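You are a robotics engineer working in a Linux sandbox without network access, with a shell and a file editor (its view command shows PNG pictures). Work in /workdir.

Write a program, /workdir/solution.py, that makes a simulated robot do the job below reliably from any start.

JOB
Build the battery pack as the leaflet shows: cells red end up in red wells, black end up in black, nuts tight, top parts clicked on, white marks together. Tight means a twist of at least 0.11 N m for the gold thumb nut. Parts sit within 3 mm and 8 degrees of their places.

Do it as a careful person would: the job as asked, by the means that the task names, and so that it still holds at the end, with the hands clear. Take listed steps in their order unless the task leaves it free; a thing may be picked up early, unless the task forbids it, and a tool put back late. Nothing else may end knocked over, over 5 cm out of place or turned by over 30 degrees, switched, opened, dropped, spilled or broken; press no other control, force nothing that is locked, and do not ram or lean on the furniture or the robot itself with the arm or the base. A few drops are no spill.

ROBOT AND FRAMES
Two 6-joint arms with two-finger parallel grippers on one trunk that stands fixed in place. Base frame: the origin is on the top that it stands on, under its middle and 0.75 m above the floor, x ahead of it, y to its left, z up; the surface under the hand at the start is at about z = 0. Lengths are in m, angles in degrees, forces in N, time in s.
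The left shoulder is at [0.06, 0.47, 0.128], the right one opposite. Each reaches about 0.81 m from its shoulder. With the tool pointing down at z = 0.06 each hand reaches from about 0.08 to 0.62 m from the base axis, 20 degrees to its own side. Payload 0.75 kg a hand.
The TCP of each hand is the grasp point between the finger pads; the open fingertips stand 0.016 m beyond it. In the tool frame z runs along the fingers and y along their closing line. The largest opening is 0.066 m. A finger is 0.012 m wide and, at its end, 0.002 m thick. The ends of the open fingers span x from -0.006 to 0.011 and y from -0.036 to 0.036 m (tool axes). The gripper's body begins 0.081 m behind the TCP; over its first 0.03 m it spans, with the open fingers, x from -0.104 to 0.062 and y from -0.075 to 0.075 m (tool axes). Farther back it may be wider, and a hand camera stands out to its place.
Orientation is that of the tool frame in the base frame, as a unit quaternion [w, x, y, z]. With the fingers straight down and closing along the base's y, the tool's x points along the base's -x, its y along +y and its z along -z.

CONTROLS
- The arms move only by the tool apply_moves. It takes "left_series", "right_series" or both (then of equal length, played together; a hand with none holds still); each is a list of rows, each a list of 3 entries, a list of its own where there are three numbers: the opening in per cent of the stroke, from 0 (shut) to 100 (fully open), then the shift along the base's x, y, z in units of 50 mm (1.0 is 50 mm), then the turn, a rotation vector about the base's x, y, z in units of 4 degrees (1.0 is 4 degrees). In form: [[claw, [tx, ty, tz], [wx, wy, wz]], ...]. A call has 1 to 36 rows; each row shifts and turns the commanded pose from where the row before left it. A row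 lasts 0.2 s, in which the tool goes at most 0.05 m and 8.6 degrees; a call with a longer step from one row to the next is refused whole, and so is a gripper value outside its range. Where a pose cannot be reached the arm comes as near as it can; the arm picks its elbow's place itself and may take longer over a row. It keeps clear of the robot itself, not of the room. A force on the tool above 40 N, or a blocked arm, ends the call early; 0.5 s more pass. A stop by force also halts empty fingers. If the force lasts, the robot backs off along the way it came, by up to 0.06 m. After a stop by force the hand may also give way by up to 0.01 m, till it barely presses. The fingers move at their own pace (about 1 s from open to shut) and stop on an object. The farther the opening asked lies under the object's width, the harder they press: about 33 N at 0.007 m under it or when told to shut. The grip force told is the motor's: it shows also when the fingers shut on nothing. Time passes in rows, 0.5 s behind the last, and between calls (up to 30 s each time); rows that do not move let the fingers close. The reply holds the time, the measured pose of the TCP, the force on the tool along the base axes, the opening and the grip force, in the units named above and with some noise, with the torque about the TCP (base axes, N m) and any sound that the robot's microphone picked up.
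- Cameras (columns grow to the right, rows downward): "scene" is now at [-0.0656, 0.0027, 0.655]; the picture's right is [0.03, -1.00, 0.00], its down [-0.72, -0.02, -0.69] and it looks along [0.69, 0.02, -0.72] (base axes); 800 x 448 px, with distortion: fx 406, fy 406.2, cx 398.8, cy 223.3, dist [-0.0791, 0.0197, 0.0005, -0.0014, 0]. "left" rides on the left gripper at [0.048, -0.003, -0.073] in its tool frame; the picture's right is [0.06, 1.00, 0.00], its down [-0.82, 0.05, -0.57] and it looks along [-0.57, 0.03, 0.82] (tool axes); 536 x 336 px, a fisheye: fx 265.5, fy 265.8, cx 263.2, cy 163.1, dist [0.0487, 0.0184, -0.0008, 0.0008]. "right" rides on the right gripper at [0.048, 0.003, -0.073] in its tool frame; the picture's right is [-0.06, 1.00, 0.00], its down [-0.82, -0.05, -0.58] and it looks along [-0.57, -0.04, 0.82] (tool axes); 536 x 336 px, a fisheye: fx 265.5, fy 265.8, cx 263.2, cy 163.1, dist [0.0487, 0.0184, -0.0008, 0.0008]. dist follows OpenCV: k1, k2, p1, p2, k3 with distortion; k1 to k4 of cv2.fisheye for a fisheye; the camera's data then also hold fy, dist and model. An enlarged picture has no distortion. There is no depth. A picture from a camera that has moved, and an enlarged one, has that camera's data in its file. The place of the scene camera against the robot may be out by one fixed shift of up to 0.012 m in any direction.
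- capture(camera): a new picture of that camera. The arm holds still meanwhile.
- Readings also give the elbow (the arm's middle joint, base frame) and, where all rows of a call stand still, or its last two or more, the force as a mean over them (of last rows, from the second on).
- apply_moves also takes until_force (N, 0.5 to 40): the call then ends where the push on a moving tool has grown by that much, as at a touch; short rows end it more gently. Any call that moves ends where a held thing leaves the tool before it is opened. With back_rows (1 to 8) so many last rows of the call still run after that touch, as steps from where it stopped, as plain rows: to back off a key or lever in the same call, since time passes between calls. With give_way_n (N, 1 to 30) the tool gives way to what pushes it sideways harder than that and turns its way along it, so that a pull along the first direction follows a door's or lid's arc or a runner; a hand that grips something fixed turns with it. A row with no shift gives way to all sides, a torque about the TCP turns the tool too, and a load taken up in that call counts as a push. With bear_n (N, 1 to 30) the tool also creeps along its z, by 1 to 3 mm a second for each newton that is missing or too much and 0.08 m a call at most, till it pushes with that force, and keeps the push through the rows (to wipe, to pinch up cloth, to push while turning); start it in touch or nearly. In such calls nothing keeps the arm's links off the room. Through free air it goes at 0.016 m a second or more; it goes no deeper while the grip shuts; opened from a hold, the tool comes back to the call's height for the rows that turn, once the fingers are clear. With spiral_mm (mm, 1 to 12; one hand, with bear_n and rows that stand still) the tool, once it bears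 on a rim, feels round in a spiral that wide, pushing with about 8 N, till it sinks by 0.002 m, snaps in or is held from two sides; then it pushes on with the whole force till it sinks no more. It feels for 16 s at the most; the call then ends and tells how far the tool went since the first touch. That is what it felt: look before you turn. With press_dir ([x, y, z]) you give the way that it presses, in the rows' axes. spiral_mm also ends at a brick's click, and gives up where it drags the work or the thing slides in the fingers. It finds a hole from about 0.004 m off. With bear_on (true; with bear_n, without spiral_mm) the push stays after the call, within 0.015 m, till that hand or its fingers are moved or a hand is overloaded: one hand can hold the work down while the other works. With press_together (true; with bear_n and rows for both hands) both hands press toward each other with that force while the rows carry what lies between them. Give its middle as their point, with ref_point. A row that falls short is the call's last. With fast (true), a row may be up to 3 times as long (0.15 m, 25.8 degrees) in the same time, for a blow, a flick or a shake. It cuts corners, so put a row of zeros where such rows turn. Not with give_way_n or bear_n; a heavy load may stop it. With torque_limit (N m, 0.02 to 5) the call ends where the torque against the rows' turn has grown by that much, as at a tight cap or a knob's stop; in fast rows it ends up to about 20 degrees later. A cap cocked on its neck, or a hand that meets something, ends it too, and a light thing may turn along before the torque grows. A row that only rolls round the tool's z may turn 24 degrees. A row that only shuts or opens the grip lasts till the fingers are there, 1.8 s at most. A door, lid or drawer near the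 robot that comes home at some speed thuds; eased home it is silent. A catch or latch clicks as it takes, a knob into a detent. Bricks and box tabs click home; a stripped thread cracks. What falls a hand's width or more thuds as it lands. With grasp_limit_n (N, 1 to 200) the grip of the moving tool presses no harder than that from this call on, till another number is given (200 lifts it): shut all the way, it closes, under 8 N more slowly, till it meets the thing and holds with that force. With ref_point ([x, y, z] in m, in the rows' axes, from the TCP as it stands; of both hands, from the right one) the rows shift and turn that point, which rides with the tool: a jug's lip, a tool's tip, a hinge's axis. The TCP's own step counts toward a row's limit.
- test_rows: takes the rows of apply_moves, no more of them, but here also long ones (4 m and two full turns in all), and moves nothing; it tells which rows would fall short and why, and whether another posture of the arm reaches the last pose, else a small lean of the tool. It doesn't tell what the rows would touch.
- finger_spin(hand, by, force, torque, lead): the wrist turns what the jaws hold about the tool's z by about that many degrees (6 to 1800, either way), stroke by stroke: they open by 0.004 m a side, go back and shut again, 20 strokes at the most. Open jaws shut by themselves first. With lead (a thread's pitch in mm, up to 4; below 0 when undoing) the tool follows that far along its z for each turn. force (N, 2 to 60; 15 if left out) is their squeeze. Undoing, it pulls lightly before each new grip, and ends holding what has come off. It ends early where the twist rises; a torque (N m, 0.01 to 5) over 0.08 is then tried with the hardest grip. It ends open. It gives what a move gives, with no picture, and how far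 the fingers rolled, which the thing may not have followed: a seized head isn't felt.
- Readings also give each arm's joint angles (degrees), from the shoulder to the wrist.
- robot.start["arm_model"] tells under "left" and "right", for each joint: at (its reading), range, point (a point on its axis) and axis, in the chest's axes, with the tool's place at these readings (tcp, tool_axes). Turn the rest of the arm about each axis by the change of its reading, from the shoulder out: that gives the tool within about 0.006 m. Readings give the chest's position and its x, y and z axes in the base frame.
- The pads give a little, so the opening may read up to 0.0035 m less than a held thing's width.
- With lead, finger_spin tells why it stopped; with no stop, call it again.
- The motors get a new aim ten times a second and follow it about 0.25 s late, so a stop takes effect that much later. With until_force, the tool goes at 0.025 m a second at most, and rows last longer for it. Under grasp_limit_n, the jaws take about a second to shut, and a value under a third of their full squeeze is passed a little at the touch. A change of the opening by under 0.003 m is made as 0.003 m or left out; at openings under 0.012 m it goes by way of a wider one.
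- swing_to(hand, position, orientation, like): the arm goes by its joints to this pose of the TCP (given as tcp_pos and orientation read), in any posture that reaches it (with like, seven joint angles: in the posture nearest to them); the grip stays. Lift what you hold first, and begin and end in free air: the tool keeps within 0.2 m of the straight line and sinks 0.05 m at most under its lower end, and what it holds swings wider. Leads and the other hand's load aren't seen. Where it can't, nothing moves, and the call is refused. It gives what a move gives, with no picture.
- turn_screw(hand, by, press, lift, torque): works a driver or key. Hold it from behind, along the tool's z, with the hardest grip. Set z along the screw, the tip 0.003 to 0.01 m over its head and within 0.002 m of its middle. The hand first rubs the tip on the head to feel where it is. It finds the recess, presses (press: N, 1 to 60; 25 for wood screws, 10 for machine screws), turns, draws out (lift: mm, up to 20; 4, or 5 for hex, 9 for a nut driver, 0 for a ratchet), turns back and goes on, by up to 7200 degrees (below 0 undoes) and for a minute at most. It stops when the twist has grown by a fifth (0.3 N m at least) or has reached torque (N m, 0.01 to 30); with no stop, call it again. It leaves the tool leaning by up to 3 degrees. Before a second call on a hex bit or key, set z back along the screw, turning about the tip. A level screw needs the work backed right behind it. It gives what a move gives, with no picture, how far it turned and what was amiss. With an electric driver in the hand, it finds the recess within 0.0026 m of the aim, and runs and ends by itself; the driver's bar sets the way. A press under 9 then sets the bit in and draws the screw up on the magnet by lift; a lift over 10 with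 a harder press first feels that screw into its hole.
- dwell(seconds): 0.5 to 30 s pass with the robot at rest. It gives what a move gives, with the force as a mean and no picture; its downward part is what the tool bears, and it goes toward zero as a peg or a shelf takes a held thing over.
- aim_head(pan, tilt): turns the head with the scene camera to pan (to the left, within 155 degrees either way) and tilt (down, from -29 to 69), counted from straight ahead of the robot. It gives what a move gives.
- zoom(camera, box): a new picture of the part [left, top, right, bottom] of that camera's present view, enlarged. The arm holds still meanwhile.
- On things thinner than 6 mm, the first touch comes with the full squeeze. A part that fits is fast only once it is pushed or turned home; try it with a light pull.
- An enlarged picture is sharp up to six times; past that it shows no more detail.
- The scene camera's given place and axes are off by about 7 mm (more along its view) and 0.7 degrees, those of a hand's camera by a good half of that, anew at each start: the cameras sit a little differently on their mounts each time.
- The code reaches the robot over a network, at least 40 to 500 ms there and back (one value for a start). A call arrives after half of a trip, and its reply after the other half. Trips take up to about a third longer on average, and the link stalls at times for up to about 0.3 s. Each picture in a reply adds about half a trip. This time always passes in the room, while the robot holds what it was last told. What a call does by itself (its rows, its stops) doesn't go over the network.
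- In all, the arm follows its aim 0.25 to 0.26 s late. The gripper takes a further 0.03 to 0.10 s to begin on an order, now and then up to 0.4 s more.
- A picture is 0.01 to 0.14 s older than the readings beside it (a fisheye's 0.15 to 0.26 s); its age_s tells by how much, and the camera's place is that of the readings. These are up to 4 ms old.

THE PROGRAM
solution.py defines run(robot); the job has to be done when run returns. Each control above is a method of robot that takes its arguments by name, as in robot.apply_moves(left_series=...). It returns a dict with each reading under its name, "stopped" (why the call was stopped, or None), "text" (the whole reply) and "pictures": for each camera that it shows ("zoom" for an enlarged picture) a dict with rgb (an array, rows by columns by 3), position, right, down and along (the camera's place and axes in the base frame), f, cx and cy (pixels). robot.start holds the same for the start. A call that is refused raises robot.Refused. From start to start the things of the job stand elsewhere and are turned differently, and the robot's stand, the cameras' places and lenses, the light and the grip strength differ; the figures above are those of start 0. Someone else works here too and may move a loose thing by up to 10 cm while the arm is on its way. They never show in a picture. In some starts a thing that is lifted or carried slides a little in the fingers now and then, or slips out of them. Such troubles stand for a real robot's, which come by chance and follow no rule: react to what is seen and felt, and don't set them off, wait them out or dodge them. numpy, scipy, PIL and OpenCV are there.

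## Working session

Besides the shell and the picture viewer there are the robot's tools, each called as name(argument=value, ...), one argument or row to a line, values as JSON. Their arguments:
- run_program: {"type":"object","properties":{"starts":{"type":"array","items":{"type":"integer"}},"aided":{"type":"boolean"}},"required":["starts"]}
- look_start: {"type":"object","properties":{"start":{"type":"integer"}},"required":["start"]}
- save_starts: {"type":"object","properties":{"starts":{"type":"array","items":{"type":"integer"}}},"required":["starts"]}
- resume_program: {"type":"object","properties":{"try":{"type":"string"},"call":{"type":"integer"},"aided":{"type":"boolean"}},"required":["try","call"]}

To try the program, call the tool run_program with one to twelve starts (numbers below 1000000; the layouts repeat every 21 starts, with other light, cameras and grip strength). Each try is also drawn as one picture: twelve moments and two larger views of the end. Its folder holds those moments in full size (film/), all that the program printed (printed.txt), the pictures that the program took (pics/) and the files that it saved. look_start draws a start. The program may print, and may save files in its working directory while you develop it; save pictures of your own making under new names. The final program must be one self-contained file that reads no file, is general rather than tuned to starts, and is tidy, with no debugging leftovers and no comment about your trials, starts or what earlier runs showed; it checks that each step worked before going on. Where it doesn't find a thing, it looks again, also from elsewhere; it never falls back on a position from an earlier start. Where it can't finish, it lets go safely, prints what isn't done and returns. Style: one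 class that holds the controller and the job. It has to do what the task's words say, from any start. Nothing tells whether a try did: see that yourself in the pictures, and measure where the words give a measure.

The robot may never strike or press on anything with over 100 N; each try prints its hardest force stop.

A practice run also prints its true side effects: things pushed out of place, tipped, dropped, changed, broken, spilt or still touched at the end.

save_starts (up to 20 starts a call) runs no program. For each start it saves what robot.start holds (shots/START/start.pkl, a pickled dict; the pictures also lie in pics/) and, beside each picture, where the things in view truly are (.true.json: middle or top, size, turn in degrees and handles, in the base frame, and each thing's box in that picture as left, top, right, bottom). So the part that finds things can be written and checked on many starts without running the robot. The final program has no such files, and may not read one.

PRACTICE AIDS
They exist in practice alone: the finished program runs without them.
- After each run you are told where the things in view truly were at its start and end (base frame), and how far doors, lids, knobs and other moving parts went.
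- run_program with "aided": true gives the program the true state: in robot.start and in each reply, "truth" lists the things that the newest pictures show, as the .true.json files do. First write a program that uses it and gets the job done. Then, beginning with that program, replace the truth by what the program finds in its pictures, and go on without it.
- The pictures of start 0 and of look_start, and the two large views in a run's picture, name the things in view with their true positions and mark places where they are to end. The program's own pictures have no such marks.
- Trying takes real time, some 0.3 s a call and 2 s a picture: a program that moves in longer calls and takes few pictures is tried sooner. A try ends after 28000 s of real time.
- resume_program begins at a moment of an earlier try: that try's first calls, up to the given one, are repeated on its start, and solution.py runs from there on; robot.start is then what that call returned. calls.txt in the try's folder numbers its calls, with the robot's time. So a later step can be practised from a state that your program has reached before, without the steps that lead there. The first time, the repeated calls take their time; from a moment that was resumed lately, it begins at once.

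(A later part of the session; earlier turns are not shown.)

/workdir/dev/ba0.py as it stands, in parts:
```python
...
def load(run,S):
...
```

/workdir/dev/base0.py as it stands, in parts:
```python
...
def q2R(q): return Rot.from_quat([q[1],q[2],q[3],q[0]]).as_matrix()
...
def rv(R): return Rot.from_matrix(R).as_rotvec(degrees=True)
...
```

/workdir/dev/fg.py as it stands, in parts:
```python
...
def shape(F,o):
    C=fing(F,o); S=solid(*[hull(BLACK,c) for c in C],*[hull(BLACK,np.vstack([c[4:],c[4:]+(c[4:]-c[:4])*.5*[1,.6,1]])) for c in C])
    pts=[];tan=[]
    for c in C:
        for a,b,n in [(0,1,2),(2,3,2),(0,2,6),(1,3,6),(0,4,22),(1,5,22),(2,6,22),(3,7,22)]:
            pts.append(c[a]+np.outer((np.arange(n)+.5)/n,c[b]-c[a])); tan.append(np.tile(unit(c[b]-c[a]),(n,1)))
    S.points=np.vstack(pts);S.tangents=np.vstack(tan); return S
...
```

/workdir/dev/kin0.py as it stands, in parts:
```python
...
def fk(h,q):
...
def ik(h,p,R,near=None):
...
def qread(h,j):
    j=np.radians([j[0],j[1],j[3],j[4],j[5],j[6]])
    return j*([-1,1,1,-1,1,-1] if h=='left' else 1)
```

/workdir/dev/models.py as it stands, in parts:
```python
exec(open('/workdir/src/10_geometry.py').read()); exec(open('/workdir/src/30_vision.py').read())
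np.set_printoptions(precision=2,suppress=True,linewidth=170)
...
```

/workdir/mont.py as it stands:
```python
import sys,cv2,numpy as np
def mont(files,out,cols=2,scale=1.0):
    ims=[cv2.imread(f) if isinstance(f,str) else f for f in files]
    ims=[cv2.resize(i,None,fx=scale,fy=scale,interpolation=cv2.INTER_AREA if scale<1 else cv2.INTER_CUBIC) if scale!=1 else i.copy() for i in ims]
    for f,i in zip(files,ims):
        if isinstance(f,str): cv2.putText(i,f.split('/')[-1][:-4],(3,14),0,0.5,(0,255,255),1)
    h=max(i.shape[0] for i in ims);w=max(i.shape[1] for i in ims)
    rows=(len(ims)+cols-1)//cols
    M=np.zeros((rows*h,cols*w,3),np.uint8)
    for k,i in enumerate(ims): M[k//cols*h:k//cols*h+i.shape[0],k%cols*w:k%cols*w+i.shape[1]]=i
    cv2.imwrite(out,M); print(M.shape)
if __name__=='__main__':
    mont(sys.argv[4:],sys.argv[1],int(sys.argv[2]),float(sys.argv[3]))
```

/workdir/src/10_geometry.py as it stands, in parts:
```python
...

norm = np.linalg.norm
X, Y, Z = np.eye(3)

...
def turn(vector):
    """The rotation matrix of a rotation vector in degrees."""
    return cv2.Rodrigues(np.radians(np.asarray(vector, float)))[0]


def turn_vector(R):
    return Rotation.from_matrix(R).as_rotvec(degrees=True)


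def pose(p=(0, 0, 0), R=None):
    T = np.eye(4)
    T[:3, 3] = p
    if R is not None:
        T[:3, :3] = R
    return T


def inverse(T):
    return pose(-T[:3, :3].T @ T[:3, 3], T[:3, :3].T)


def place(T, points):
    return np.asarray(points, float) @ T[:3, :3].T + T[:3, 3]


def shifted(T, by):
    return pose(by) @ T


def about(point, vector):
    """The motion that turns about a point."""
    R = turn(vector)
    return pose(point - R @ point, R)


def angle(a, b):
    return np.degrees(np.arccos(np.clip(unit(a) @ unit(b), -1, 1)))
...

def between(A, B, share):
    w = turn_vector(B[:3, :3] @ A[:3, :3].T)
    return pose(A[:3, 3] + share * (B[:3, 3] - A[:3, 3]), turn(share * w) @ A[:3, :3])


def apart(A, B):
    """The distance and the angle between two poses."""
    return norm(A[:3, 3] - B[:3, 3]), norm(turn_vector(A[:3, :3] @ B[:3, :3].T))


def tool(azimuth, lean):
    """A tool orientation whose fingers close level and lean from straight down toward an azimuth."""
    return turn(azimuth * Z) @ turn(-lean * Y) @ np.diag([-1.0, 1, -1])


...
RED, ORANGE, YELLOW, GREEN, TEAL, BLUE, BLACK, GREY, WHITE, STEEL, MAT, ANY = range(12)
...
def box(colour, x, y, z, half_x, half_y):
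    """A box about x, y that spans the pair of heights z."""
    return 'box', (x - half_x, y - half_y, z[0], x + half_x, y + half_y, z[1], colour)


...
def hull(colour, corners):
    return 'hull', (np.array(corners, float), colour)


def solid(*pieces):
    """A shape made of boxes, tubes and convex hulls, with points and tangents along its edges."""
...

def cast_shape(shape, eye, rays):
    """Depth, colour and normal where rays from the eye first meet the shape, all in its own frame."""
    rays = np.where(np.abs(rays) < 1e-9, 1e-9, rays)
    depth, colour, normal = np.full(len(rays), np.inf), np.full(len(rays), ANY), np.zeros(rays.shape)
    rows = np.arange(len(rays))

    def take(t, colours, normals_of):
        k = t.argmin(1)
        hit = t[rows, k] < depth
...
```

```bash
cd /workdir/dev; cat > a4.py <<'EOF'
import pickle,numpy as np,kin0
from base0 import q2R,rv
np.set_printoptions(precision=2,suppress=True,linewidth=200,floatmode='fixed')
L=pickle.load(open('../runs/006_start0/log.pkl','rb'))
q0=None;E=[];n=0
for d in L:
    if 'left_tcp_pos' not in d: continue
    qc=kin0.ik('left',*d['cmd']['left']); qj=kin0.qread('left',d['left_joint angles'])
    if qc is None: continue
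    if q0 is None and d['tag']: q0=qc;p0=np.array(d['left_tcp_pos'])
    if q0 is not None:
        p,R,_=kin0.fk('left',qj); e=np.r_[(np.array(d['left_tcp_pos'])-p)*1000,rv(q2R(d['left_orientation'])@R.T)];E.append(e);n+=1
        if n<14 or 92<n<104 or 200<n<215: print('%.1f'%d['t'],d['tag'][:8].ljust(3),np.degrees(qc-q0).round(1),np.degrees(qj-q0),(np.array(d['right_tcp_pos'])*1000),d['right_orientation'],d['right_joint angles'][1:])
E=np.array(E);print(E.mean(0),E.std(0))
EOF
python3 a4.py | cut -c1-200
```

```text
5.5 arr [0.00 0.00 0.00 0.00 0.00 0.00] [ 0.34 -0.06  0.74 -0.59  0.60  0.54] [ 296.60 -600.00  251.50] [-0.001, -0.001, 1.0, 0.011] [-16.3, 0.0, 102.8, 1.0, 94.2, -29.6]
6.3 j0  [ 0.20  0.00  0.00  0.00  0.00 -0.00] [ 0.34  0.14  0.44 -0.89  0.20  0.74] [ 296.70 -600.00  251.60] [-0.001, -0.001, 1.0, 0.011] [-16.3, 0.0, 102.7, 1.0, 94.2, -29.6]
7.0 j0  [ 0.40  0.00  0.00 -0.00  0.00  0.00] [ 0.44  0.14  0.44 -0.79  0.20  0.54] [ 296.80 -600.20  251.70] [0.0, -0.001, 1.0, 0.011] [-16.3, 0.0, 102.7, 1.0, 94.2, -29.6]
7.8 j0  [ 0.60  0.00  0.00 -0.00  0.00  0.00] [ 0.64  0.14  0.44 -0.79  0.10  0.54] [ 296.80 -600.30  251.80] [0.0, -0.001, 1.0, 0.011] [-16.3, 0.0, 102.7, 1.0, 94.2, -29.6]
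8.6 j0  [ 0.80  0.00  0.00 -0.00  0.00  0.00] [ 0.94  0.14  0.34 -0.79  0.10  0.74] [ 296.90 -600.30  251.90] [0.0, -0.001, 1.0, 0.011] [-16.3, 0.0, 102.6, 1.0, 94.3, -29.6]
9.3 j0  [ 1.00  0.00  0.00 -0.00  0.00  0.00] [ 1.04  0.24  0.34 -0.69  0.10  0.54] [ 297.00 -600.40  252.10] [0.0, -0.001, 1.0, 0.011] [-16.3, 0.0, 102.6, 1.0, 94.3, -29.6]
10.1 j0  [ 1.20  0.00  0.00 -0.00  0.00  0.00] [ 1.34  0.24  0.34 -0.79  0.10  0.94] [ 297.00 -600.40  252.20] [0.0, -0.001, 1.0, 0.011] [-16.2, 0.0, 102.6, 1.0, 94.3, -29.6]
10.8 j0  [ 1.40  0.00  0.00 -0.00  0.00  0.00] [ 1.34  0.24  0.34 -0.69  0.10  0.54] [ 297.30 -600.30  252.40] [0.0, -0.001, 1.0, 0.011] [-16.2, 0.0, 102.6, 1.0, 94.3, -29.6]
11.6 j0  [ 1.60  0.00  0.00 -0.00  0.00  0.00] [ 1.74  0.24  0.34 -0.69  0.10  0.74] [ 297.30 -600.40  252.40] [0.0, -0.001, 1.0, 0.011] [-16.2, 0.0, 102.5, 1.0, 94.3, -29.6]
12.3 j0  [1.80 0.00 0.00 0.00 0.00 0.00] [ 1.94  0.24  0.34 -0.69  0.10  0.64] [ 297.40 -600.40  252.50] [0.0, -0.001, 1.0, 0.011] [-16.2, 0.0, 102.5, 1.0, 94.3, -29.6]
13.1 j0  [2.00 0.00 0.00 0.00 0.00 0.00] [ 2.04  0.24  0.34 -0.69  0.10  0.64] [ 297.40 -600.40  252.60] [0.0, -0.001, 1.0, 0.011] [-16.2, 0.0, 102.5, 1.0, 94.3, -29.6]
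13.8 j0  [1.80 0.00 0.00 0.00 0.00 0.00] [ 2.04  0.24  0.34 -0.59  0.10  0.44] [ 297.50 -600.50  252.70] [0.0, -0.001, 1.0, 0.011] [-16.2, 0.0, 102.5, 1.0, 94.3, -29.6]
14.6 j0  [ 1.60  0.00  0.00 -0.00  0.00  0.00] [ 1.94  0.24  0.34 -0.59 -0.00  0.54] [ 297.50 -600.50  252.70] [0.001, -0.001, 1.0, 0.01] [-16.2, 0.0, 102.5, 1.0, 94.3, -29.6]
75.2 j2  [ 0.00 -0.00  1.60  0.00 -0.00  0.00] [ 0.24  0.14  2.04 -0.99  0.20  0.84] [ 298.10 -600.80  253.10] [0.0, 0.0, 1.0, 0.01] [-16.0, 0.0, 102.2, 1.1, 94.4, -29.6]
75.9 j2  [ 0.00  0.00  1.40 -0.00  0.00  0.00] [ 0.24  0.24  1.74 -0.99  0.40  0.84] [ 298.10 -600.80  253.10] [0.0, 0.0, 1.0, 0.01] [-16.0, 0.0, 102.2, 1.1, 94.4, -29.6]
76.8 j2  [ 0.00 -0.00  1.20 -0.00 -0.00  0.00] [ 0.24  0.24  1.54 -0.99  0.40  0.84] [ 298.10 -600.80  253.10] [0.0, 0.0, 1.0, 0.01] [-16.0, 0.0, 102.2, 1.1, 94.4, -29.6]
77.6 j2  [ 0.00  0.00  1.00 -0.00  0.00  0.00] [ 0.24  0.24  1.54 -0.99 -0.20  0.84] [ 298.10 -600.80  253.10] [0.0, 0.0, 1.0, 0.01] [-16.0, 0.0, 102.2, 1.1, 94.4, -29.6]
78.4 j2  [0.00 0.00 0.80 0.00 0.00 0.00] [ 0.24  0.24  1.54 -0.99 -0.20  0.84] [ 298.10 -600.80  253.10] [0.0, 0.0, 1.0, 0.01] [-16.0, 0.0, 102.2, 1.1, 94.4, -29.6]
79.1 j2  [-0.00  0.00  0.60  0.00  0.00 -0.00] [ 0.24  0.24  1.24 -0.99 -0.00  0.84] [ 298.10 -600.80  253.00] [0.0, 0.0, 1.0, 0.01] [-16.0, 0.0, 102.2, 1.1, 94.4, -29.6]
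79.9 j2  [ 0.00  0.00  0.40 -0.00  0.00  0.00] [ 0.24  0.24  1.04 -0.99  0.20  0.84] [ 298.10 -600.80  253.00] [0.0, 0.0, 1.0, 0.01] [-16.0, 0.0, 102.2, 1.1, 94.4, -29.6]
80.6 j2  [ 0.00  0.00  0.20 -0.00  0.00  0.00] [ 0.24  0.24  1.04 -0.89 -0.40  0.84] [ 298.10 -600.80  253.00] [0.0, 0.0, 1.0, 0.01] [-16.0, 0.0, 102.2, 1.1, 94.4, -29.6]
81.4 j2  [0.00 0.00 0.00 0.00 0.00 0.00] [ 0.24  0.24  1.04 -0.89 -0.30  0.84] [ 298.10 -600.80  253.00] [0.0, 0.0, 1.0, 0.01] [-16.0, 0.0, 102.2, 1.1, 94.4, -29.6]
82.1 j2  [ 0.00 -0.00 -0.20  0.00  0.00  0.00] [ 0.24  0.24  0.54 -0.89 -0.00  0.84] [ 298.10 -600.80  253.00] [0.0, 0.0, 1.0, 0.01] [-16.0, 0.0, 102.2, 1.1, 94.4, -29.6]
82.9 j2  [ 0.00  0.00 -0.40  0.00  0.00  0.00] [ 0.24  0.24  0.54 -0.89 -0.40  0.84] [ 298.10 -600.80  253.00] [0.0, 0.0, 1.0, 0.011] [-16.0, 0.0, 102.2, 1.1, 94.4, -29.6]
158.1 j4  [0.00 0.00 0.00 0.00 0.00 0.00] [ 0.14  0.44  0.54 -0.89 -0.60  0.54] [ 298.10 -600.90  252.90] [0.0, -0.001, 1.0, 0.011] [-16.0, 0.0, 102.2, 1.1, 94.4, -29.7]
158.8 j5  [0.00 0.00 0.00 0.00 0.00 0.30] [ 0.14  0.44  0.54 -0.59 -0.00  0.54] [ 298.10 -600.90  252.90] [0.0, -0.001, 1.0, 0.011] [-16.0, 0.0, 102.2, 1.1, 94.4, -29.7]
159.6 j5  [0.00 0.00 0.00 0.00 0.00 0.60] [ 0.14  0.44  0.54 -0.59 -0.00  0.94] [ 298.10 -600.90  252.90] [0.0, -0.001, 1.0, 0.011] [-16.0, 0.0, 102.2, 1.1, 94.4, -29.7]
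160.4 j5  [0.00 0.00 0.00 0.00 0.00 0.90] [ 0.14  0.44  0.54 -0.59 -0.00  0.94] [ 298.10 -600.90  252.90] [0.0, -0.001, 1.0, 0.011] [-16.0, 0.0, 102.2, 1.1, 94.4, -29.7]
161.1 j5  [0.00 0.00 0.00 0.00 0.00 1.20] [ 0.14  0.44  0.54 -0.59 -0.00  1.34] [ 298.10 -600.90  252.90] [0.0, -0.001, 1.0, 0.011] [-16.0, 0.0, 102.2, 1.1, 94.4, -29.7]
161.9 j5  [0.00 0.00 0.00 0.00 0.00 1.50] [ 0.14  0.44  0.54 -0.59 -0.00  1.74] [ 298.10 -600.90  252.90] [0.0, -0.001, 1.0, 0.011] [-16.0, 0.0, 102.2, 1.1, 94.4, -29.7]
162.6 j5  [0.00 0.00 0.00 0.00 0.00 1.80] [ 0.14  0.44  0.54 -0.59 -0.00  2.14] [ 298.10 -600.90  252.90] [0.0, -0.001, 1.0, 0.011] [-16.0, 0.0, 102.2, 1.1, 94.4, -29.7]
163.4 j5  [0.00 0.00 0.00 0.00 0.00 2.10] [ 0.14  0.44  0.54 -0.59 -0.00  2.24] [ 298.10 -600.90  252.90] [0.0, -0.001, 1.0, 0.011] [-16.0, 0.0, 102.2, 1.1, 94.4, -29.7]
164.1 j5  [0.00 0.00 0.00 0.00 0.00 2.40] [ 0.14  0.44  0.54 -0.59 -0.00  2.74] [ 298.10 -600.90  252.90] [0.0, -0.001, 1.0, 0.011] [-16.0, 0.0, 102.2, 1.1, 94.4, -29.7]
164.9 j5  [0.00 0.00 0.00 0.00 0.00 2.70] [ 0.14  0.44  0.54 -0.59 -0.00  2.74] [ 298.10 -600.90  252.90] [0.0, -0.001, 1.0, 0.011] [-16.0, 0.0, 102.2, 1.1, 94.4, -29.7]
165.7 j5  [0.00 0.00 0.00 0.00 0.00 3.00] [ 0.14  0.44  0.54 -0.59 -0.00  3.34] [ 298.10 -600.90  252.90] [0.0, -0.001, 1.0, 0.011] [-16.0, 0.0, 102.2, 1.1, 94.4, -29.7]
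166.4 j5  [0.00 0.00 0.00 0.00 0.00 2.70] [ 0.14  0.44  0.54 -0.79 -0.10  3.34] [ 298.10 -600.90  252.90] [0.0, -0.001, 1.0, 0.011] [-16.0, 0.0, 102.2, 1.1, 94.4, -29.7]
167.2 j5  [0.00 0.00 0.00 0.00 0.00 2.40] [ 0.14  0.44  0.54 -0.79 -0.10  3.34] [ 298.10 -600.90  252.90] [0.0, -0.001, 1.0, 0.011] [-16.0, 0.0, 102.2, 1.1, 94.4, -29.7]
167.9 j5  [0.00 0.00 0.00 0.00 0.00 2.10] [ 0.14  0.44  0.54 -0.79 -0.10  2.94] [ 298.10 -600.90  252.90] [0.0, -0.001, 1.0, 0.011] [-16.0, 0.0, 102.2, 1.1, 94.4, -29.7]
[-0.10 -0.00  0.28 -0.05 -0.02  0.03] [0.27 0.25 0.37 0.05 0.06 0.07]
```

```bash
cd /workdir/dev; cat > a4.py <<'EOF'
import pickle,numpy as np,kin0
from base0 import q2R,rv
np.set_printoptions(precision=2,suppress=True,linewidth=200,floatmode='fixed')
L=pickle.load(open('../runs/005_start0/log.pkl','rb'))
q0=None;n=0
for d in L[3:46]:
    if 'left_tcp_pos' not in d: continue
    qc=kin0.ik('left',*d['cmd']['left']); qj=kin0.qread('left',d['left_joint angles'])
    if q0 is None: q0=qc;p0=d['cmd']['left'][0]
    print('%.1f'%d['t'],((d['cmd']['left'][0]-p0)*1000).round().astype(int),(np.array(d['left_tcp_pos'])-p0)*1000,np.degrees(qc-q0),np.degrees(qj-q0).round(1))
EOF
python3 a4.py | cut -c1-200 | sed 's/0 / /g'
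```

```text
6.5 [  0] [2.2 2.5 2.20] [0.0 0.0 0.0 0.0 0.0 0.00] [ 0.6  0.1 -0.5 -0.4  0.7  0.60]
7.2 [  0] [2.6 2.3 1.50] [0.0 0.0 0.0 0.0 0.0 0.00] [ 0.6  0.2 -0.5 -0.5  0.6  0.60]
8. [  0] [2.5 2.3 1.30] [0.0 0.0 0.0 0.0 0.0 0.00] [ 0.6  0.2 -0.5 -0.5  0.6  0.60]
8.7 [  0] [2.5 2.2 1.20] [0.0 0.0 0.0 0.0 0.0 0.00] [ 0.6  0.2 -0.5 -0.5  0.6  0.60]
9.5 [  0] [2.5 2.2 1.10] [0.0 0.0 0.0 0.0 0.0 0.00] [ 0.6  0.2 -0.4 -0.5  0.5  0.60]
10.2 [1  0] [2.5 2.2 1.10] [ 0.11  0.14 -0.17 -0.07  0.04  0.13] [ 0.5  0.2 -0.4 -0.5  0.5  0.60]
11. [2  0] [2.3 2.0 1.00] [ 0.21  0.27 -0.34 -0.14  0.07  0.27] [ 0.5  0.2 -0.4 -0.5  0.5  0.70]
11.7 [3  0] [2.2 1.8 0.00] [ 0.32  0.41 -0.51 -0.2  0.11  0.40] [ 0.5  0.3 -0.4 -0.6  0.5  0.80]
12.5 [4  0] [ 3.5  2.4 -1.10] [ 0.42  0.54 -0.68 -0.27  0.15  0.54] [ 0.7  0.5 -0.4 -0.8  0.5  1.10]
13.2 [5  0] [ 3.8  2.4 -1.90] [ 0.53  0.68 -0.85 -0.34  0.18  0.67] [ 0.8  0.6 -0.5 -0.8  0.5  1.20]
14. [6  0] [ 4.2  2.5 -2.40] [ 0.63  0.82 -1.02 -0.4  0.22  0.80] [ 0.9  0.7 -0.5 -0.9  0.5  1.30]
14.8 [5  0] [ 4.5  2.2 -2.70] [ 0.53  0.68 -0.85 -0.34  0.18  0.67] [ 0.9  0.7 -0.6 -0.9  0.5  1.20]
15.5 [4  0] [ 4.4  2.0 -2.70] [ 0.42  0.54 -0.68 -0.27  0.15  0.54] [ 0.8  0.7 -0.6 -0.9  0.5  1.10]
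16.3 [3  0] [ 3.4  1.4 -2.50] [ 0.32  0.41 -0.51 -0.2  0.11  0.40] [ 0.7  0.7 -0.6 -0.8  0.5  0.90]
17. [2  0] [ 3.2  1.2 -2.50] [ 0.21  0.27 -0.34 -0.14  0.07  0.27] [ 0.6  0.7 -0.6 -0.8  0.5  0.90]
17.8 [1  0] [ 2.5  0.6 -2.60] [ 0.11  0.14 -0.17 -0.07  0.04  0.13] [ 0.4  0.7 -0.5 -0.7  0.5  0.70]
18.6 [  0] [ 2.2  0.4 -3.30] [0.0 0.0 0.0 0.0 0.0 0.00] [ 0.4  0.7 -0.4 -0.6  0.4  0.60]
19.3 [ 1 0] [ 1.4  0.6 -5.20] [ 0.11 -0.13  0.16 -0.08 -0.03  0.15] [ 0.4  0.7 -0.1 -0.6  0.2  0.60]
20.1 [ 2 0] [ 1.1  0.9 -5.80] [ 0.23 -0.25  0.31 -0.15 -0.05  0.30] [ 0.4  0.7 -0.0 -0.6  0.2  0.70]
20.8 [ 3 0] [ 1.8  2.1 -6.30] [ 0.35 -0.38  0.46 -0.23 -0.08  0.45] [ 0.6  0.7  0.1 -0.7  0.2  0.90]
21.6 [ 4 0] [ 1.6  2.6 -7.00] [ 0.46 -0.5  0.62 -0.3 -0.11  0.60] [ 0.6  0.7  0.2 -0.7  0.2  1.00]
22.3 [ 5 0] [ 1.7  3.1 -7.40] [ 0.58 -0.62  0.77 -0.38 -0.13  0.75] [ 0.7  0.7  0.3 -0.8  0.2  1.10]
23.1 [ 6 0] [ 1.3  4.1 -7.80] [ 0.7 -0.75  0.92 -0.46 -0.16  0.90] [ 0.8  0.6  0.5 -0.8  0.2  1.20]
23.8 [ 5 0] [ 1.3  4.2 -7.80] [ 0.58 -0.62  0.77 -0.38 -0.13  0.75] [ 0.8  0.6  0.5 -0.8  0.2  1.20]
24.6 [ 4 0] [ 1.2  4.2 -7.80] [ 0.46 -0.5  0.62 -0.3 -0.11  0.60] [ 0.8  0.5  0.5 -0.8  0.2  1.10]
25.3 [ 3 0] [ 1.1  4.1 -7.70] [ 0.35 -0.38  0.46 -0.23 -0.08  0.45] [ 0.7  0.5  0.5 -0.8  0.2  1.00]
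26.1 [ 2 0] [ 0.5  3.3 -7.60] [ 0.23 -0.25  0.31 -0.15 -0.05  0.30] [ 0.6  0.5  0.5 -0.7  0.2  0.80]
26.9 [ 1 0] [ 0.3  3.0 -7.40] [ 0.11 -0.13  0.16 -0.08 -0.03  0.15] [ 0.5  0.5  0.5 -0.7  0.2  0.70]
27.6 [  0] [-0.5  2.1 -7.20] [0.0 0.0 0.0 0.0 0.0 0.00] [ 0.3  0.5  0.5 -0.6  0.2  0.50]
28.4 [  1] [-0.5  2.0 -7.10] [ 0.0 -0.03 -0.15  0.0  0.19 -0.01] [ 0.3  0.5  0.5 -0.6  0.2  0.50]
29.1 [  2] [-0.9  2.3 -7.10] [ 0.0 -0.06 -0.31  0.01  0.37 -0.01] [ 0.3  0.5  0.4 -0.6  0.4  0.50]
29.9 [  3] [-0.6  2.0 -5.50] [ 0.0 -0.1 -0.46  0.01  0.56 -0.02] [ 0.3  0.5  0.1 -0.6  0.6  0.50]
30.6 [  4] [-0.5  2.0 -5.30] [ 0.0 -0.13 -0.62  0.02  0.74 -0.02] [ 0.3  0.5  0.1 -0.6  0.6  0.50]
31.4 [  5] [-0.7  1.7 -3.90] [ 0.0 -0.16 -0.78  0.02  0.93 -0.03] [ 0.3  0.5 -0.2 -0.6  1.0  0.50]
32.1 [  6] [-0.7  1.6 -2.70] [ 0.0 -0.19 -0.93  0.02  1.12 -0.04] [ 0.3  0.5 -0.4 -0.6  1.2  0.50]
32.9 [  5] [-0.6  1.6 -2.50] [ 0.0 -0.16 -0.78  0.02  0.93 -0.03] [ 0.3  0.5 -0.4 -0.6  1.2  0.50]
33.7 [  4] [-0.4  1.4 -2.20] [ 0.0 -0.13 -0.62  0.02  0.74 -0.02] [ 0.3  0.4 -0.4 -0.5  1.1  0.50]
34.4 [  3] [ 0.0  1.2 -2.20] [ 0.0 -0.1 -0.46  0.01  0.56 -0.02] [ 0.3  0.4 -0.4 -0.5  1.0  0.50]
35.2 [  2] [ 0.1  0.5 -1.70] [ 0.0 -0.06 -0.31  0.01  0.37 -0.01] [ 0.2  0.4 -0.4 -0.5  0.9  0.40]
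35.9 [  1] [ 0.7  0.0 -1.40] [ 0.0 -0.03 -0.15  0.0  0.19 -0.01] [ 0.2  0.4 -0.4 -0.5  0.6  0.40]
36.7 [  0] [ 0.7  0.3 -2.10] [0.0 0.0 0.0 0.0 0.0 0.00] [ 0.2  0.4 -0.2 -0.5  0.4  0.40]
47.2 [  0] [-0.2  0.9 -3.50] [0.0 0.0 0.0 0.0 0.0 0.00] [ 0.2  0.4  0.1 -0.5  0.3  0.40]
48.8 [   -5 100] [  2.4 -54.1  91.70] [  1.83  -6.53   2.56 -33.05 -20.1  37.73] [  2.0  -5.0   1.7 -33.8 -19.1  38.70]
```

```bash
cd /workdir; python3 - <<'EOF'
import json,glob,pickle
import numpy as np
for k in range(20):
    f=sorted(glob.glob(f'shots/{k}/**/*scene*.true.json',recursive=True))[0]
    T=json.load(open(f)); T=T['things'] if isinstance(T,dict) else T
    if k==0: print({t['name'] for t in T}); print([t for t in T if 'leaf' in t['name']])
    sp=[t for t in T if 'spacer' in t['name']]
    lf=[t for t in T if 'leaf' in t['name']]
    cv=[t for t in T if 'cover' in t['name']]
    print(k,'X',sp and round(sp[0]['centre'][0]+.075,3),[(t['centre'],t['size'],t['yaw']) for t in lf],[(t['centre'],t['yaw'],t.get('tilt')) for t in cv])
EOF
grep -i -A3 leaf runs/007_start3/printed.txt | head; ls shots/4 shots/4/*
```

```text
{'green plug-in fuse', 'cell link', 'gold thumb nut', 'pack cell', 'yellow dust cap', 'cell spacer frame', 'balance module', 'pack cover'}
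[]
0 X 0.44 [] [([0.36, 0.28, 0.025], 90.0, 0)]
1 X 0.54 [] [([0.547, 0.455, 0.017], -7.0, 14)]
2 X 0.44 [] [([0.36, 0.28, 0.025], 90.0, 0)]
3 X 0.44 [] [([0.36, 0.28, 0.025], 90.0, 0)]
4 X 0.44 [] [([0.301, 0.305, 0.02], -178.0, 8)]
5 X 0.44 [] [([0.36, 0.28, 0.025], 90.0, 0)]
6 X 0.49 [] [([0.41, 0.28, 0.025], 90.0, 0)]
7 X 0.54 [] [([0.417, 0.318, 0.022], -80.0, 15)]
8 X 0.49 [] [([0.371, 0.363, 0.021], 173.0, 7)]
9 X 0.49 [([0.224, 0.09, 0.133], [0.42, 0.193, 0.265], 90.0)] [([0.432, 0.43, 0.019], -94.0, 4)]
10 X 0.44 [] [([0.574, 0.389, 0.018], -78.0, 0)]
11 X 0.54 [] [([0.46, 0.28, 0.025], 90.0, 0)]
12 X 0.49 [([0.213, 0.095, 0.133], [0.42, 0.193, 0.265], 85.0)] [([0.421, 0.406, 0.02], 86.0, 4)]
13 X 0.49 [] [([0.41, 0.28, 0.025], 90.0, 0)]
14 X 0.44 [] [([0.344, 0.289, 0.025], 110.0, 0)]
15 X 0.44 [] [([0.36, 0.28, 0.025], 90.0, 0)]
16 X 0.44 [] [([0.506, 0.436, 0.017], -121.0, 3)]
17 X 0.44 [] [([0.335, 0.343, 0.024], -17.0, 9)]
18 X 0.44 [] [([0.412, 0.433, 0.016], -167.0, 5)]
19 X 0.49 [] [([0.522, 0.455, 0.017], 149.0, 8)]
shots/4/start.pkl

shots/4:
pics
start.pkl

shots/4/pics:
000_left.json
000_left.png
000_left.true.json
000_right.json
000_right.png
000_right.true.json
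000_scene.json
000_scene.png
000_scene.true.json
```

```bash
cd /workdir; python3 - <<'EOF'
import json,glob
for k in range(20):
    for f in sorted(glob.glob(f'shots/{k}/pics/*.true.json')):
        T=json.load(open(f)); T=T['things'] if isinstance(T,dict) else T
        for t in T:
            if 'leaf' in t['name']: print(k,f[-15:],t)
EOF
python3 mont.py v/a.png 2 1 shots/{1,7,11,4,9,12}/pics/000_scene.png
```

```text
9 _left.true.json {'name': 'battery pack leaflet', 'centre': [0.224, 0.09, 0.133], 'size': [0.42, 0.193, 0.265], 'yaw': 90.0, 'tilt': 0, 'foot_top_z': [0.0, 0.265], 'box': [-61, -141, 499, 88]}
9 right.true.json {'name': 'battery pack leaflet', 'centre': [0.224, 0.09, 0.133], 'size': [0.42, 0.193, 0.265], 'yaw': 90.0, 'tilt': 0, 'foot_top_z': [0.0, 0.265], 'box': [16, -137, 587, 83]}
9 scene.true.json {'name': 'battery pack leaflet', 'centre': [0.224, 0.09, 0.133], 'size': [0.42, 0.193, 0.265], 'yaw': 90.0, 'tilt': 0, 'foot_top_z': [0.0, 0.265], 'box': [211, 303, 531, 447]}
12 _left.true.json {'name': 'battery pack leaflet', 'centre': [0.213, 0.095, 0.133], 'size': [0.42, 0.193, 0.265], 'yaw': 85.0, 'tilt': 0, 'foot_top_z': [0.0, 0.265], 'box': [-63, -123, 550, 103]}
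12 right.true.json {'name': 'battery pack leaflet', 'centre': [0.213, 0.095, 0.133], 'size': [0.42, 0.193, 0.265], 'yaw': 85.0, 'tilt': 0, 'foot_top_z': [0.0, 0.265], 'box': [83, -152, 582, 52]}
12 scene.true.json {'name': 'battery pack leaflet', 'centre': [0.213, 0.095, 0.133], 'size': [0.42, 0.193, 0.265], 'yaw': 85.0, 'tilt': 0, 'foot_top_z': [0.0, 0.265], 'box': [144, 207, 509, 353]}
(1344, 1600, 3)
```

View /workdir/v/a.png

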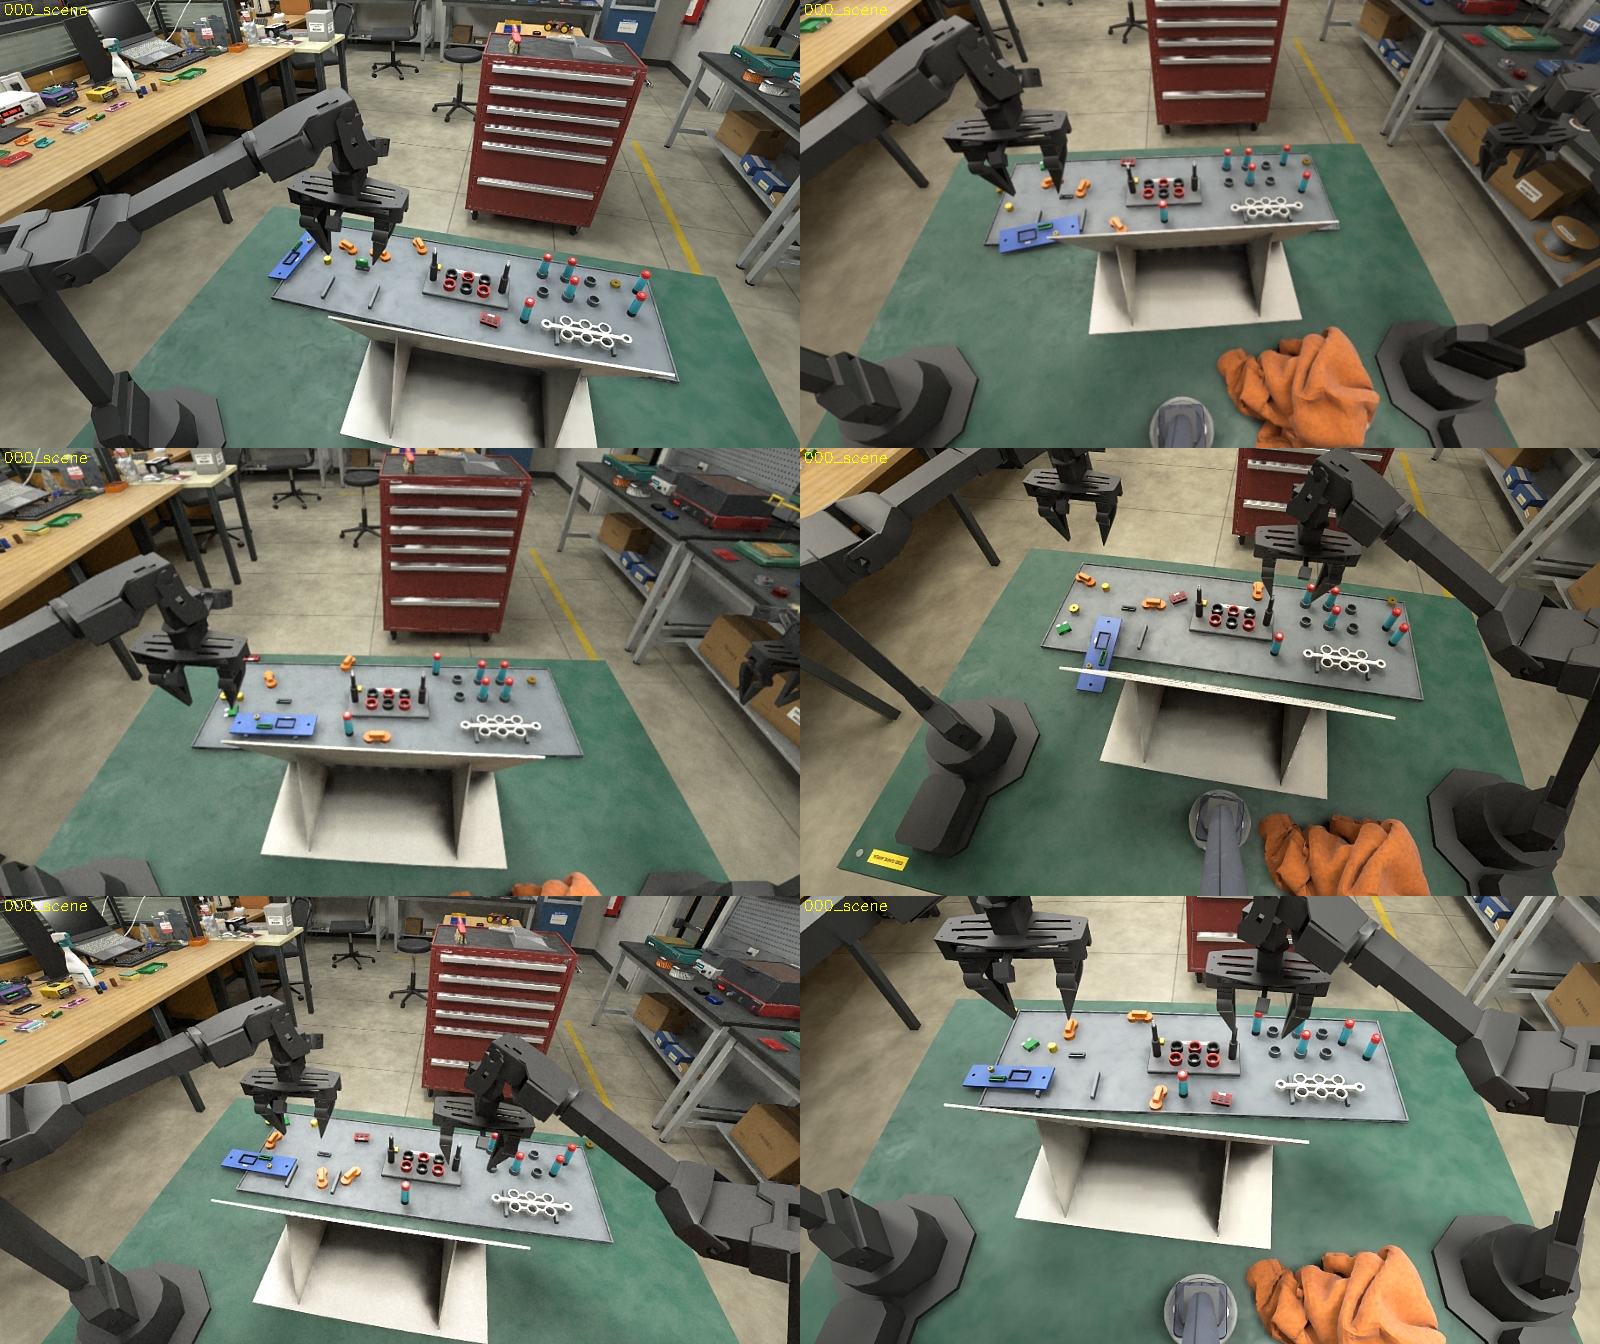

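```bash
cd /workdir/dev; cat > a5.py <<'EOF'
import pickle,numpy as np,kin0
from base0 import q2R,rv
np.set_printoptions(precision=2,suppress=True,linewidth=200,floatmode='fixed')
def grav(h,q):
    p,R,J=kin0.fk(h,q); w=p-.2*R[:,2]; a=q[1]+kin0.A1; b=q[1]+q[2]
    out=np.array([np.cos(q[0]),np.sin(q[0]),0]); ax=J[3:].T
    c=-R[:,2]; 
    t=lambda j,v: np.cross(v,[0,0,-1])@ax[j]
    return [[1],[1,np.sin(a),np.sin(b),t(1,R[:,2])],[1,np.sin(b),t(2,R[:,2])],[1,t(3,R[:,2]),t(3,R[:,0])],[1,t(4,R[:,2]),t(4,R[:,0])],[1,t(5,R[:,0])]]
for run in (3,24,15,36):
  L=[d for d in pickle.load(open(f'../runs/007_start{run}/log.pkl','rb')) if 'left_tcp_pos' in d]
  for h in ('left','right'):
    rows=[[] for j in range(6)]
    for a,b in zip(L,L[1:]):
        qa=kin0.ik(h,*a['cmd'][h]);qb=kin0.ik(h,*b['cmd'][h])
        if qa is None or qb is None or np.abs(qa-qb).max()<1e-6: continue
        pa,pb=a['cmd'][h],b['cmd'][h]; from scipy.spatial.transform import Rotation as Rot
        qm=kin0.ik(h,pb[0]+.15*(pa[0]-pb[0]),Rot.from_rotvec(.15*np.radians(rv(pa[1]@pb[1].T))).as_matrix()@pb[1])
        qj=kin0.qread(h,b[h+'_joint angles']); g=grav(h,qj)
        for j in range(6):
            if abs(np.degrees(qb-qa)[j])>2.5 and (qb-qa)[j]*(qb-qm)[j]>0 and abs(np.degrees(qb-qj)[j])<5: rows[j].append([np.degrees(qb-qj)[j],np.sign((qb-qa)[j])]+g[j])
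    s=''
    for j in range(6):
        r=np.array(rows[j]); A=r[:,1:]; x=np.linalg.solve(A.T@A+.01*np.eye(A.shape[1]),A.T@r[:,0]); s+=f' j{j}[{len(r)}] {x} ±{np.std(r[:,0]-A@x):.2f}'
    print(run,h[0],s)
EOF
python3 a5.py
```

```text
3 l  j0[23] [-0.08  0.03] ±0.30 j1[45] [ 0.86 -1.35 -0.77  1.25 -0.15] ±0.44 j2[59] [ 0.57  0.48 -0.91  0.12] ±0.63 j3[41] [ 0.09  0.29 -0.40 -0.83] ±0.87 j4[61] [ 0.30 -0.60 -0.01 -1.01] ±0.59 j5[46] [ 0.06 -0.16 -9.71] ±0.87
3 r  j0[6] [-0.15  0.43] ±0.29 j1[6] [-0.23 -0.49  3.63  0.31 -2.59] ±0.53 j2[15] [ 0.54  0.71 -0.13 -2.05] ±0.70 j3[6] [ 0.73 -1.18 -0.73 -0.18] ±0.02 j4[15] [ 0.37 -2.89  0.89 -2.48] ±0.74 j5[7] [ 0.57  0.58 -1.30] ±0.59
24 l  j0[23] [-0.06  0.02] ±0.22 j1[45] [ 0.79 -0.30 -1.08  0.18 -0.68] ±0.39 j2[59] [ 0.54 -0.91  0.55  0.53] ±0.54 j3[41] [ 0.08  0.18  0.04 -0.35] ±0.57 j4[61] [ 0.28 -0.52 -0.33 -0.81] ±0.54 j5[46] [ 0.10  0.06 -3.86] ±0.56
24 r  j0[6] [-0.15  0.60] ±0.24 j1[6] [ 0.13 -0.52  2.38  0.20 -1.35] ±0.36 j2[15] [ 0.47  1.69 -1.06 -2.03] ±0.52 j3[6] [ 0.83 -1.38 -1.57 -0.19] ±0.18 j4[15] [ 0.27 -2.67  0.70 -1.82] ±0.62 j5[7] [ 0.77  0.64 -1.81] ±0.79
15 l  j0[18] [-0.59  0.20] ±1.21 j1[31] [ 0.84 -1.53 -1.49  3.72 -4.97] ±1.21 j2[36] [  0.81 -12.23  11.50   0.53] ±1.13 j3[22] [ 0.06  0.95  2.73 -0.59] ±1.48 j4[41] [ 0.37 -0.81 -2.03 -2.39] ±1.31 j5[28] [  0.27   0.35 -23.56] ±1.48
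15 r  j0[6] [0.07 0.48] ±0.11 j1[6] [ 0.01 -0.80  2.66  0.41 -1.54] ±0.34 j2[15] [ 0.55  1.38 -0.84 -1.83] ±0.40 j3[6] [ 0.65 -0.91 -0.60 -0.37] ±0.10 j4[15] [ 0.33 -2.42  0.57 -2.15] ±0.44 j5[7] [ 0.61  0.55 -1.02] ±0.43
36 l  j0[18] [-0.65  0.34] ±1.22 j1[31] [ 0.86 -0.68 -1.06  2.82 -5.65] ±1.12 j2[37] [  0.95 -13.74  13.11   0.65] ±1.30 j3[19] [-0.04  0.59  1.93 -0.90] ±1.17 j4[39] [ 0.33 -0.95 -1.39 -2.54] ±1.23 j5[28] [  0.18   0.42 -28.55] ±1.57
36 r  j0[6] [0.05 0.53] ±0.19 j1[6] [ 0.20 -0.71  1.95  0.41 -0.92] ±0.43 j2[15] [ 0.58  1.71 -1.02 -2.16] ±0.53 j3[6] [ 0.71 -1.25 -0.91 -0.28] ±0.33 j4[15] [ 0.28 -2.74  0.19 -2.29] ±0.66 j5[7] [ 0.66  0.84 -0.33] ±0.63
```

```bash
cd /workdir; python3 - <<'EOF'
s=open('src/10_geometry.py').read()
s=s.replace('''def inverse(T):
    return pose(-T[:3, :3].T @ T[:3, 3], T[:3, :3].T)
''','''inverse = np.linalg.inv
''')
s=s.replace('''norm = np.linalg.norm
''','''norm, inverse = np.linalg.norm, np.linalg.inv
''').replace('''inverse = np.linalg.inv


def place''','''def place''')
s=s.replace('''def place(T, points):
    return np.asarray(points, float) @ T[:3, :3].T + T[:3, 3]
''','''def place(T, points):
    """Points carried by a pose, or by each pose of a stack."""
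    shift = T[..., None, :3, 3] if T.ndim > 2 else T[:3, 3]
    return np.asarray(points, float) @ np.swapaxes(T[..., :3, :3], -1, -2) + shift


def hinge(axis, degrees, at=(0, 0, 0)):
    """The poses at a point that are turned by one or many angles about axis 0, 1 or 2."""
    a = np.radians(degrees)
    T = np.tile(pose(at), np.shape(a) + (1, 1))
    i, j = (axis + 1) % 3, (axis + 2) % 3
    T[..., i, i] = T[..., j, j] = np.cos(a)
    T[..., j, i], T[..., i, j] = np.sin(a), -np.sin(a)
    return T
''')
s=s.replace('''def between(A, B, share):''','''def twist_between(A, B):
    """The shift and the rotation vector that take pose A to pose B."""
    return np.r_[B[:3, 3] - A[:3, 3], turn_vector(B[:3, :3] @ A[:3, :3].T)]


def twisted(T, twist):
    return pose(T[:3, 3] + twist[:3], turn(twist[3:]) @ T[:3, :3])


def between(A, B, share):''')
s=s.replace('''    w = turn_vector(B[:3, :3] @ A[:3, :3].T)
    return pose(A[:3, 3] + share * (B[:3, 3] - A[:3, 3]), turn(share * w) @ A[:3, :3])
''','''    return twisted(A, share * twist_between(A, B))
''')
s=s.replace('''    return norm(A[:3, 3] - B[:3, 3]), norm(turn_vector(A[:3, :3] @ B[:3, :3].T))
''','''    return norm(twist_between(A, B).reshape(2, 3), axis=1)
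''')
s=s.replace('''def cast_shape(''','''def distance_to(shape, points):
    """How far points in the shape's frame lie outside it; bores count as filled."""
    nearest = np.full(len(points), np.inf)
    for b in shape.boxes:
        beyond = np.maximum(b[:3] - points, points - b[3:6])
        nearest = np.minimum(nearest, norm(np.maximum(beyond, 0), axis=1) + np.minimum(beyond.max(1), 0))
    for x, y, low, high, radius, _, _ in shape.tubes:
        side = np.hypot(points[:, 0] - x, points[:, 1] - y) - radius
        end = np.maximum(low - points[:, 2], points[:, 2] - high)
        outside = np.hypot(np.maximum(side, 0), np.maximum(end, 0))
        nearest = np.minimum(nearest, outside + np.minimum(np.maximum(side, end), 0))
    for planes, _ in shape.hulls:
        nearest = np.minimum(nearest, (points @ planes[:, :3].T + planes[:, 3]).max(1))
    return nearest


def cast_shape(''')
open('src/10_geometry.py','w').write(s)
EOF
cat > src/20_arm.py <<'EOF'
# ---------------------------------------------------------------- the arms

UPPER_ARM, FOREARM, HAND = np.array([59.55, 0, 300]), 300, 200
JOINT_LOW = np.array([-170, -100, 17, -150, 8, -168])
JOINT_HIGH = np.array([170, 66, 165, 150, 120, 168])
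FULL_OPENING = 66
TIP = np.array([3.0, 0, 16])


def joint_frames(shoulder, q):
    """The frames of the six joints and of the tool, for one or many sets of joint angles."""
    frames = [hinge(2, q[..., 0], shoulder)]
    for k, (axis, at) in enumerate([(1, 0 * Z), (1, UPPER_ARM), (2, FOREARM * Z), (1, 0 * Z), (2, 0 * Z)], 1):
        frames.append(frames[-1] @ hinge(axis, q[..., k], at))
    return frames + [frames[-1] @ pose(HAND * Z)]


def tool_pose(shoulder, q):
    return joint_frames(shoulder, q)[-1]


def joint_angles(shoulder, T):
    """The joint angles for one or many tool poses; a pose too far off gives an elbow angle out of range."""
    wrist = T[..., :3, 3] - HAND * T[..., :3, 2] - shoulder
    upper, kink = norm(UPPER_ARM), np.arctan2(UPPER_ARM[0], UPPER_ARM[2])
    bend = np.arccos(np.clip(((wrist ** 2).sum(-1) - upper ** 2 - FOREARM ** 2) / (2 * upper * FOREARM), -1, 1))
    waist = np.arctan2(wrist[..., 1], wrist[..., 0])
    lift = (np.arctan2(norm(wrist[..., :2], axis=-1), wrist[..., 2]) - kink
            - np.arctan2(FOREARM * np.sin(bend), upper + FOREARM * np.cos(bend)))
    forearm = hinge(2, np.degrees(waist)) @ hinge(1, np.degrees(lift + bend + kink))
    M = np.swapaxes(forearm, -1, -2) @ T
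    return np.degrees(np.stack([waist, lift, bend + kink, np.arctan2(M[..., 1, 2], M[..., 0, 2]),
                                np.arccos(np.clip(M[..., 2, 2], -1, 1)), np.arctan2(M[..., 2, 1], -M[..., 2, 0])], -1))


def joint_room(q):
    return np.minimum(q - JOINT_LOW, JOINT_HIGH - q).min(-1)


def jacobian(shoulder, q, point=None):
    """The shift of a point (the TCP if none is given) and the turn of the tool for one degree of each joint."""
    *frames, T = joint_frames(shoulder, q)
    axes = np.array([F[:3, axis] for F, axis in zip(frames, (2, 1, 1, 2, 1, 2))])
    levers = (T[:3, 3] if point is None else point) - np.array([F[:3, 3] for F in frames])
    return np.vstack([np.radians(np.cross(axes, levers)).T, axes.T])


def finger(side, sections):
    return hull(BLACK, [(x, side * y, z) for z, xs, ys in sections for x in xs for y in ys])


FINGER_SECTIONS = [(16, (-2, 8), (0, 1.6)), (-30, (-19.2, 16.9), (4.8, 22.3)), (-80, (-28, 28), (8, 32))]
FINGERTIPS = [solid(finger(side, FINGER_SECTIONS[:2])) for side in (1, -1)]
FINGER_ROOTS = [solid(finger(side, FINGER_SECTIONS[1:])) for side in (1, -1)]
PALM = solid(box(BLACK, 4, 0, (-110, -81), 30, 75), box(BLACK, 50, 0, (-95, -66), 14, 14),
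             box(BLACK, -5, 0, (-150, -110), 32, 27), box(BLACK, -72, 0, (-156, -100), 34, 24))
LINKS = [(1, solid(box(BLACK, 0, 0, (60, 300), 20, 20), box(BLACK, 30, 0, (275, 325), 52, 46))),
         (2, solid(box(BLACK, 0, 0, (-20, 70), 22, 54), box(BLACK, 0, 0, (70, 200), 20, 26))),
         (3, solid(box(BLACK, 0, 0, (-110, 15), 24, 32))),
         (4, solid(box(BLACK, 0, 0, (-15, 60), 24, 38)))]
EOF
cat > dev/lib.py <<'EOF'
import glob,pickle,sys,time,json
for f in sorted(glob.glob('/workdir/src/[0-3]*.py')): exec(compile(open(f).read(),f,'exec'))
np.set_printoptions(precision=2,suppress=True,linewidth=190)
sys.path.append('/workdir'); from mont import mont
EOF
cat > dev/x1.py <<'EOF'
import pickle,time
def quat(q): return Rotation.from_quat([q[1],q[2],q[3],q[0]]).as_matrix()
class E:
    def __init__(s,robot):
        s.r=robot; s.log=[]; s.sh={'left':np.array([60,470,128.]),'right':np.array([60,-470,128.])}; s.st=robot.start
        s.cmd={h:s.T(h) for h in s.sh}; s.g={h:100 for h in s.sh}
    def T(s,h): return pose(np.array(s.st[h+'_tcp_pos'])*1000,quat(s.st[h+'_orientation']))
    def q(s,h):
        j=s.st[h+'_joint angles']; return np.array([j[0],j[1],j[3],j[4],j[5],j[6]])*([-1,1,1,-1,1,-1] if h=='left' else 1)
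    def keep(s,r,tag):
        if 'left_tcp_pos' in r: s.st=r
        d={k:v for k,v in r.items() if k!='pictures'}; d['pictures']={c:{k:v for k,v in p.items() if k!='rgb'} for c,p in r.get('pictures',{}).items()}
        d['tag']=tag; d['cmd']=dict(s.cmd); s.log.append(d); return r
    def poses(s,h,P,tag='',**kw):
        rows=[]
        for T in P:
            t=twist_between(s.cmd[h],T); n=int(max(1,np.ceil(norm(t[:3])/45),np.ceil(norm(t[3:])/8))); s.cmd[h]=T
            rows+=[[s.g[h],list(t[:3]/n/50),list(t[3:]/n/4)]]*n
        for i in range(0,len(rows),36):
            r=s.keep(s.r.apply_moves(**{h+'_series':rows[i:i+36]},**kw),tag)
            if r['stopped'] or 'reach' in r['text']: print('!!',tag,r['stopped'],[l for l in r['text'].split('\n') if 'reach' in l])
        return r
    def jgo(s,h,q,tag='',tail=(),**kw):
        q0=joint_angles(s.sh[h],s.cmd[h]); d,a=apart(s.cmd[h],tool_pose(s.sh[h],q)); n=int(max(1,d/30,np.abs(q-q0).max()/5))
        P=[tool_pose(s.sh[h],q0+(q-q0)*(i+1)/n) for i in range(n)]
        return s.poses(h,P+[P[-1]@t for t in tail],tag,**kw)
    def save(s): pickle.dump(s.log,open('log.pkl','wb'))
EOF
cat > dev/e4.py <<'EOF'
def run(robot):
    x=E(robot); rng=np.random.default_rng(1)
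    for h,sg in (('left',1),('right',-1)):
        x.jgo(h,joint_angles(x.sh[h],pose([330,620*sg,260],tool(30*sg,0))),'park')
    for h,sg in (('right',-1),('left',1)):
        k=0
        while k<30:
            T=pose([rng.uniform(400,640),sg*rng.uniform(150,500),rng.uniform(130,260)],tool(rng.uniform(-90,90),rng.uniform(0,45))@turn(rng.uniform(-60,60)*Z))
            q=joint_angles(x.sh[h],T)
            if joint_room(q)<8 or q[0]*sg<-28: continue
            k+=1; s=rng.choice([-1,1],6)
            x.jgo(h,q-2.5*s,'pre')
            x.jgo(h,q,'arrive',tail=[np.eye(4)])
            x.log[-1]['sign']=s; x.log[-1]['h']=h
            x.poses(h,[x.cmd[h]@hinge(2,1.5),x.cmd[h]],'wiggle'); x.log[-1]['sign']=s; x.log[-1]['h']=h
        x.jgo(h,joint_angles(x.sh[h],pose([330,620*sg,260],tool(30*sg,0))),'park')
    x.save()
EOF
cat src/10_geometry.py src/20_arm.py dev/x1.py dev/e4.py > solution.py; python3 - <<'EOF'
import sys; sys.path.append('/workdir/dev')
from lib import *
q=np.array([-29.9,-3.7,95.2,.1,89.2,-29.7]); sh=np.array([60,470,128.]); T=tool_pose(sh,q); print(T,joint_angles(sh,np.array([T,T])))
EOF
```

```text
[[ -1.     0.    -0.01 352.77]
 [  0.     1.     0.01 302.05]
 [  0.01   0.01  -1.   223.38]
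 [  0.     0.     0.     1.  ]] [[-29.9  -3.7  95.2   0.1  89.2 -29.7]
 [-29.9  -3.7  95.2   0.1  89.2 -29.7]]
```

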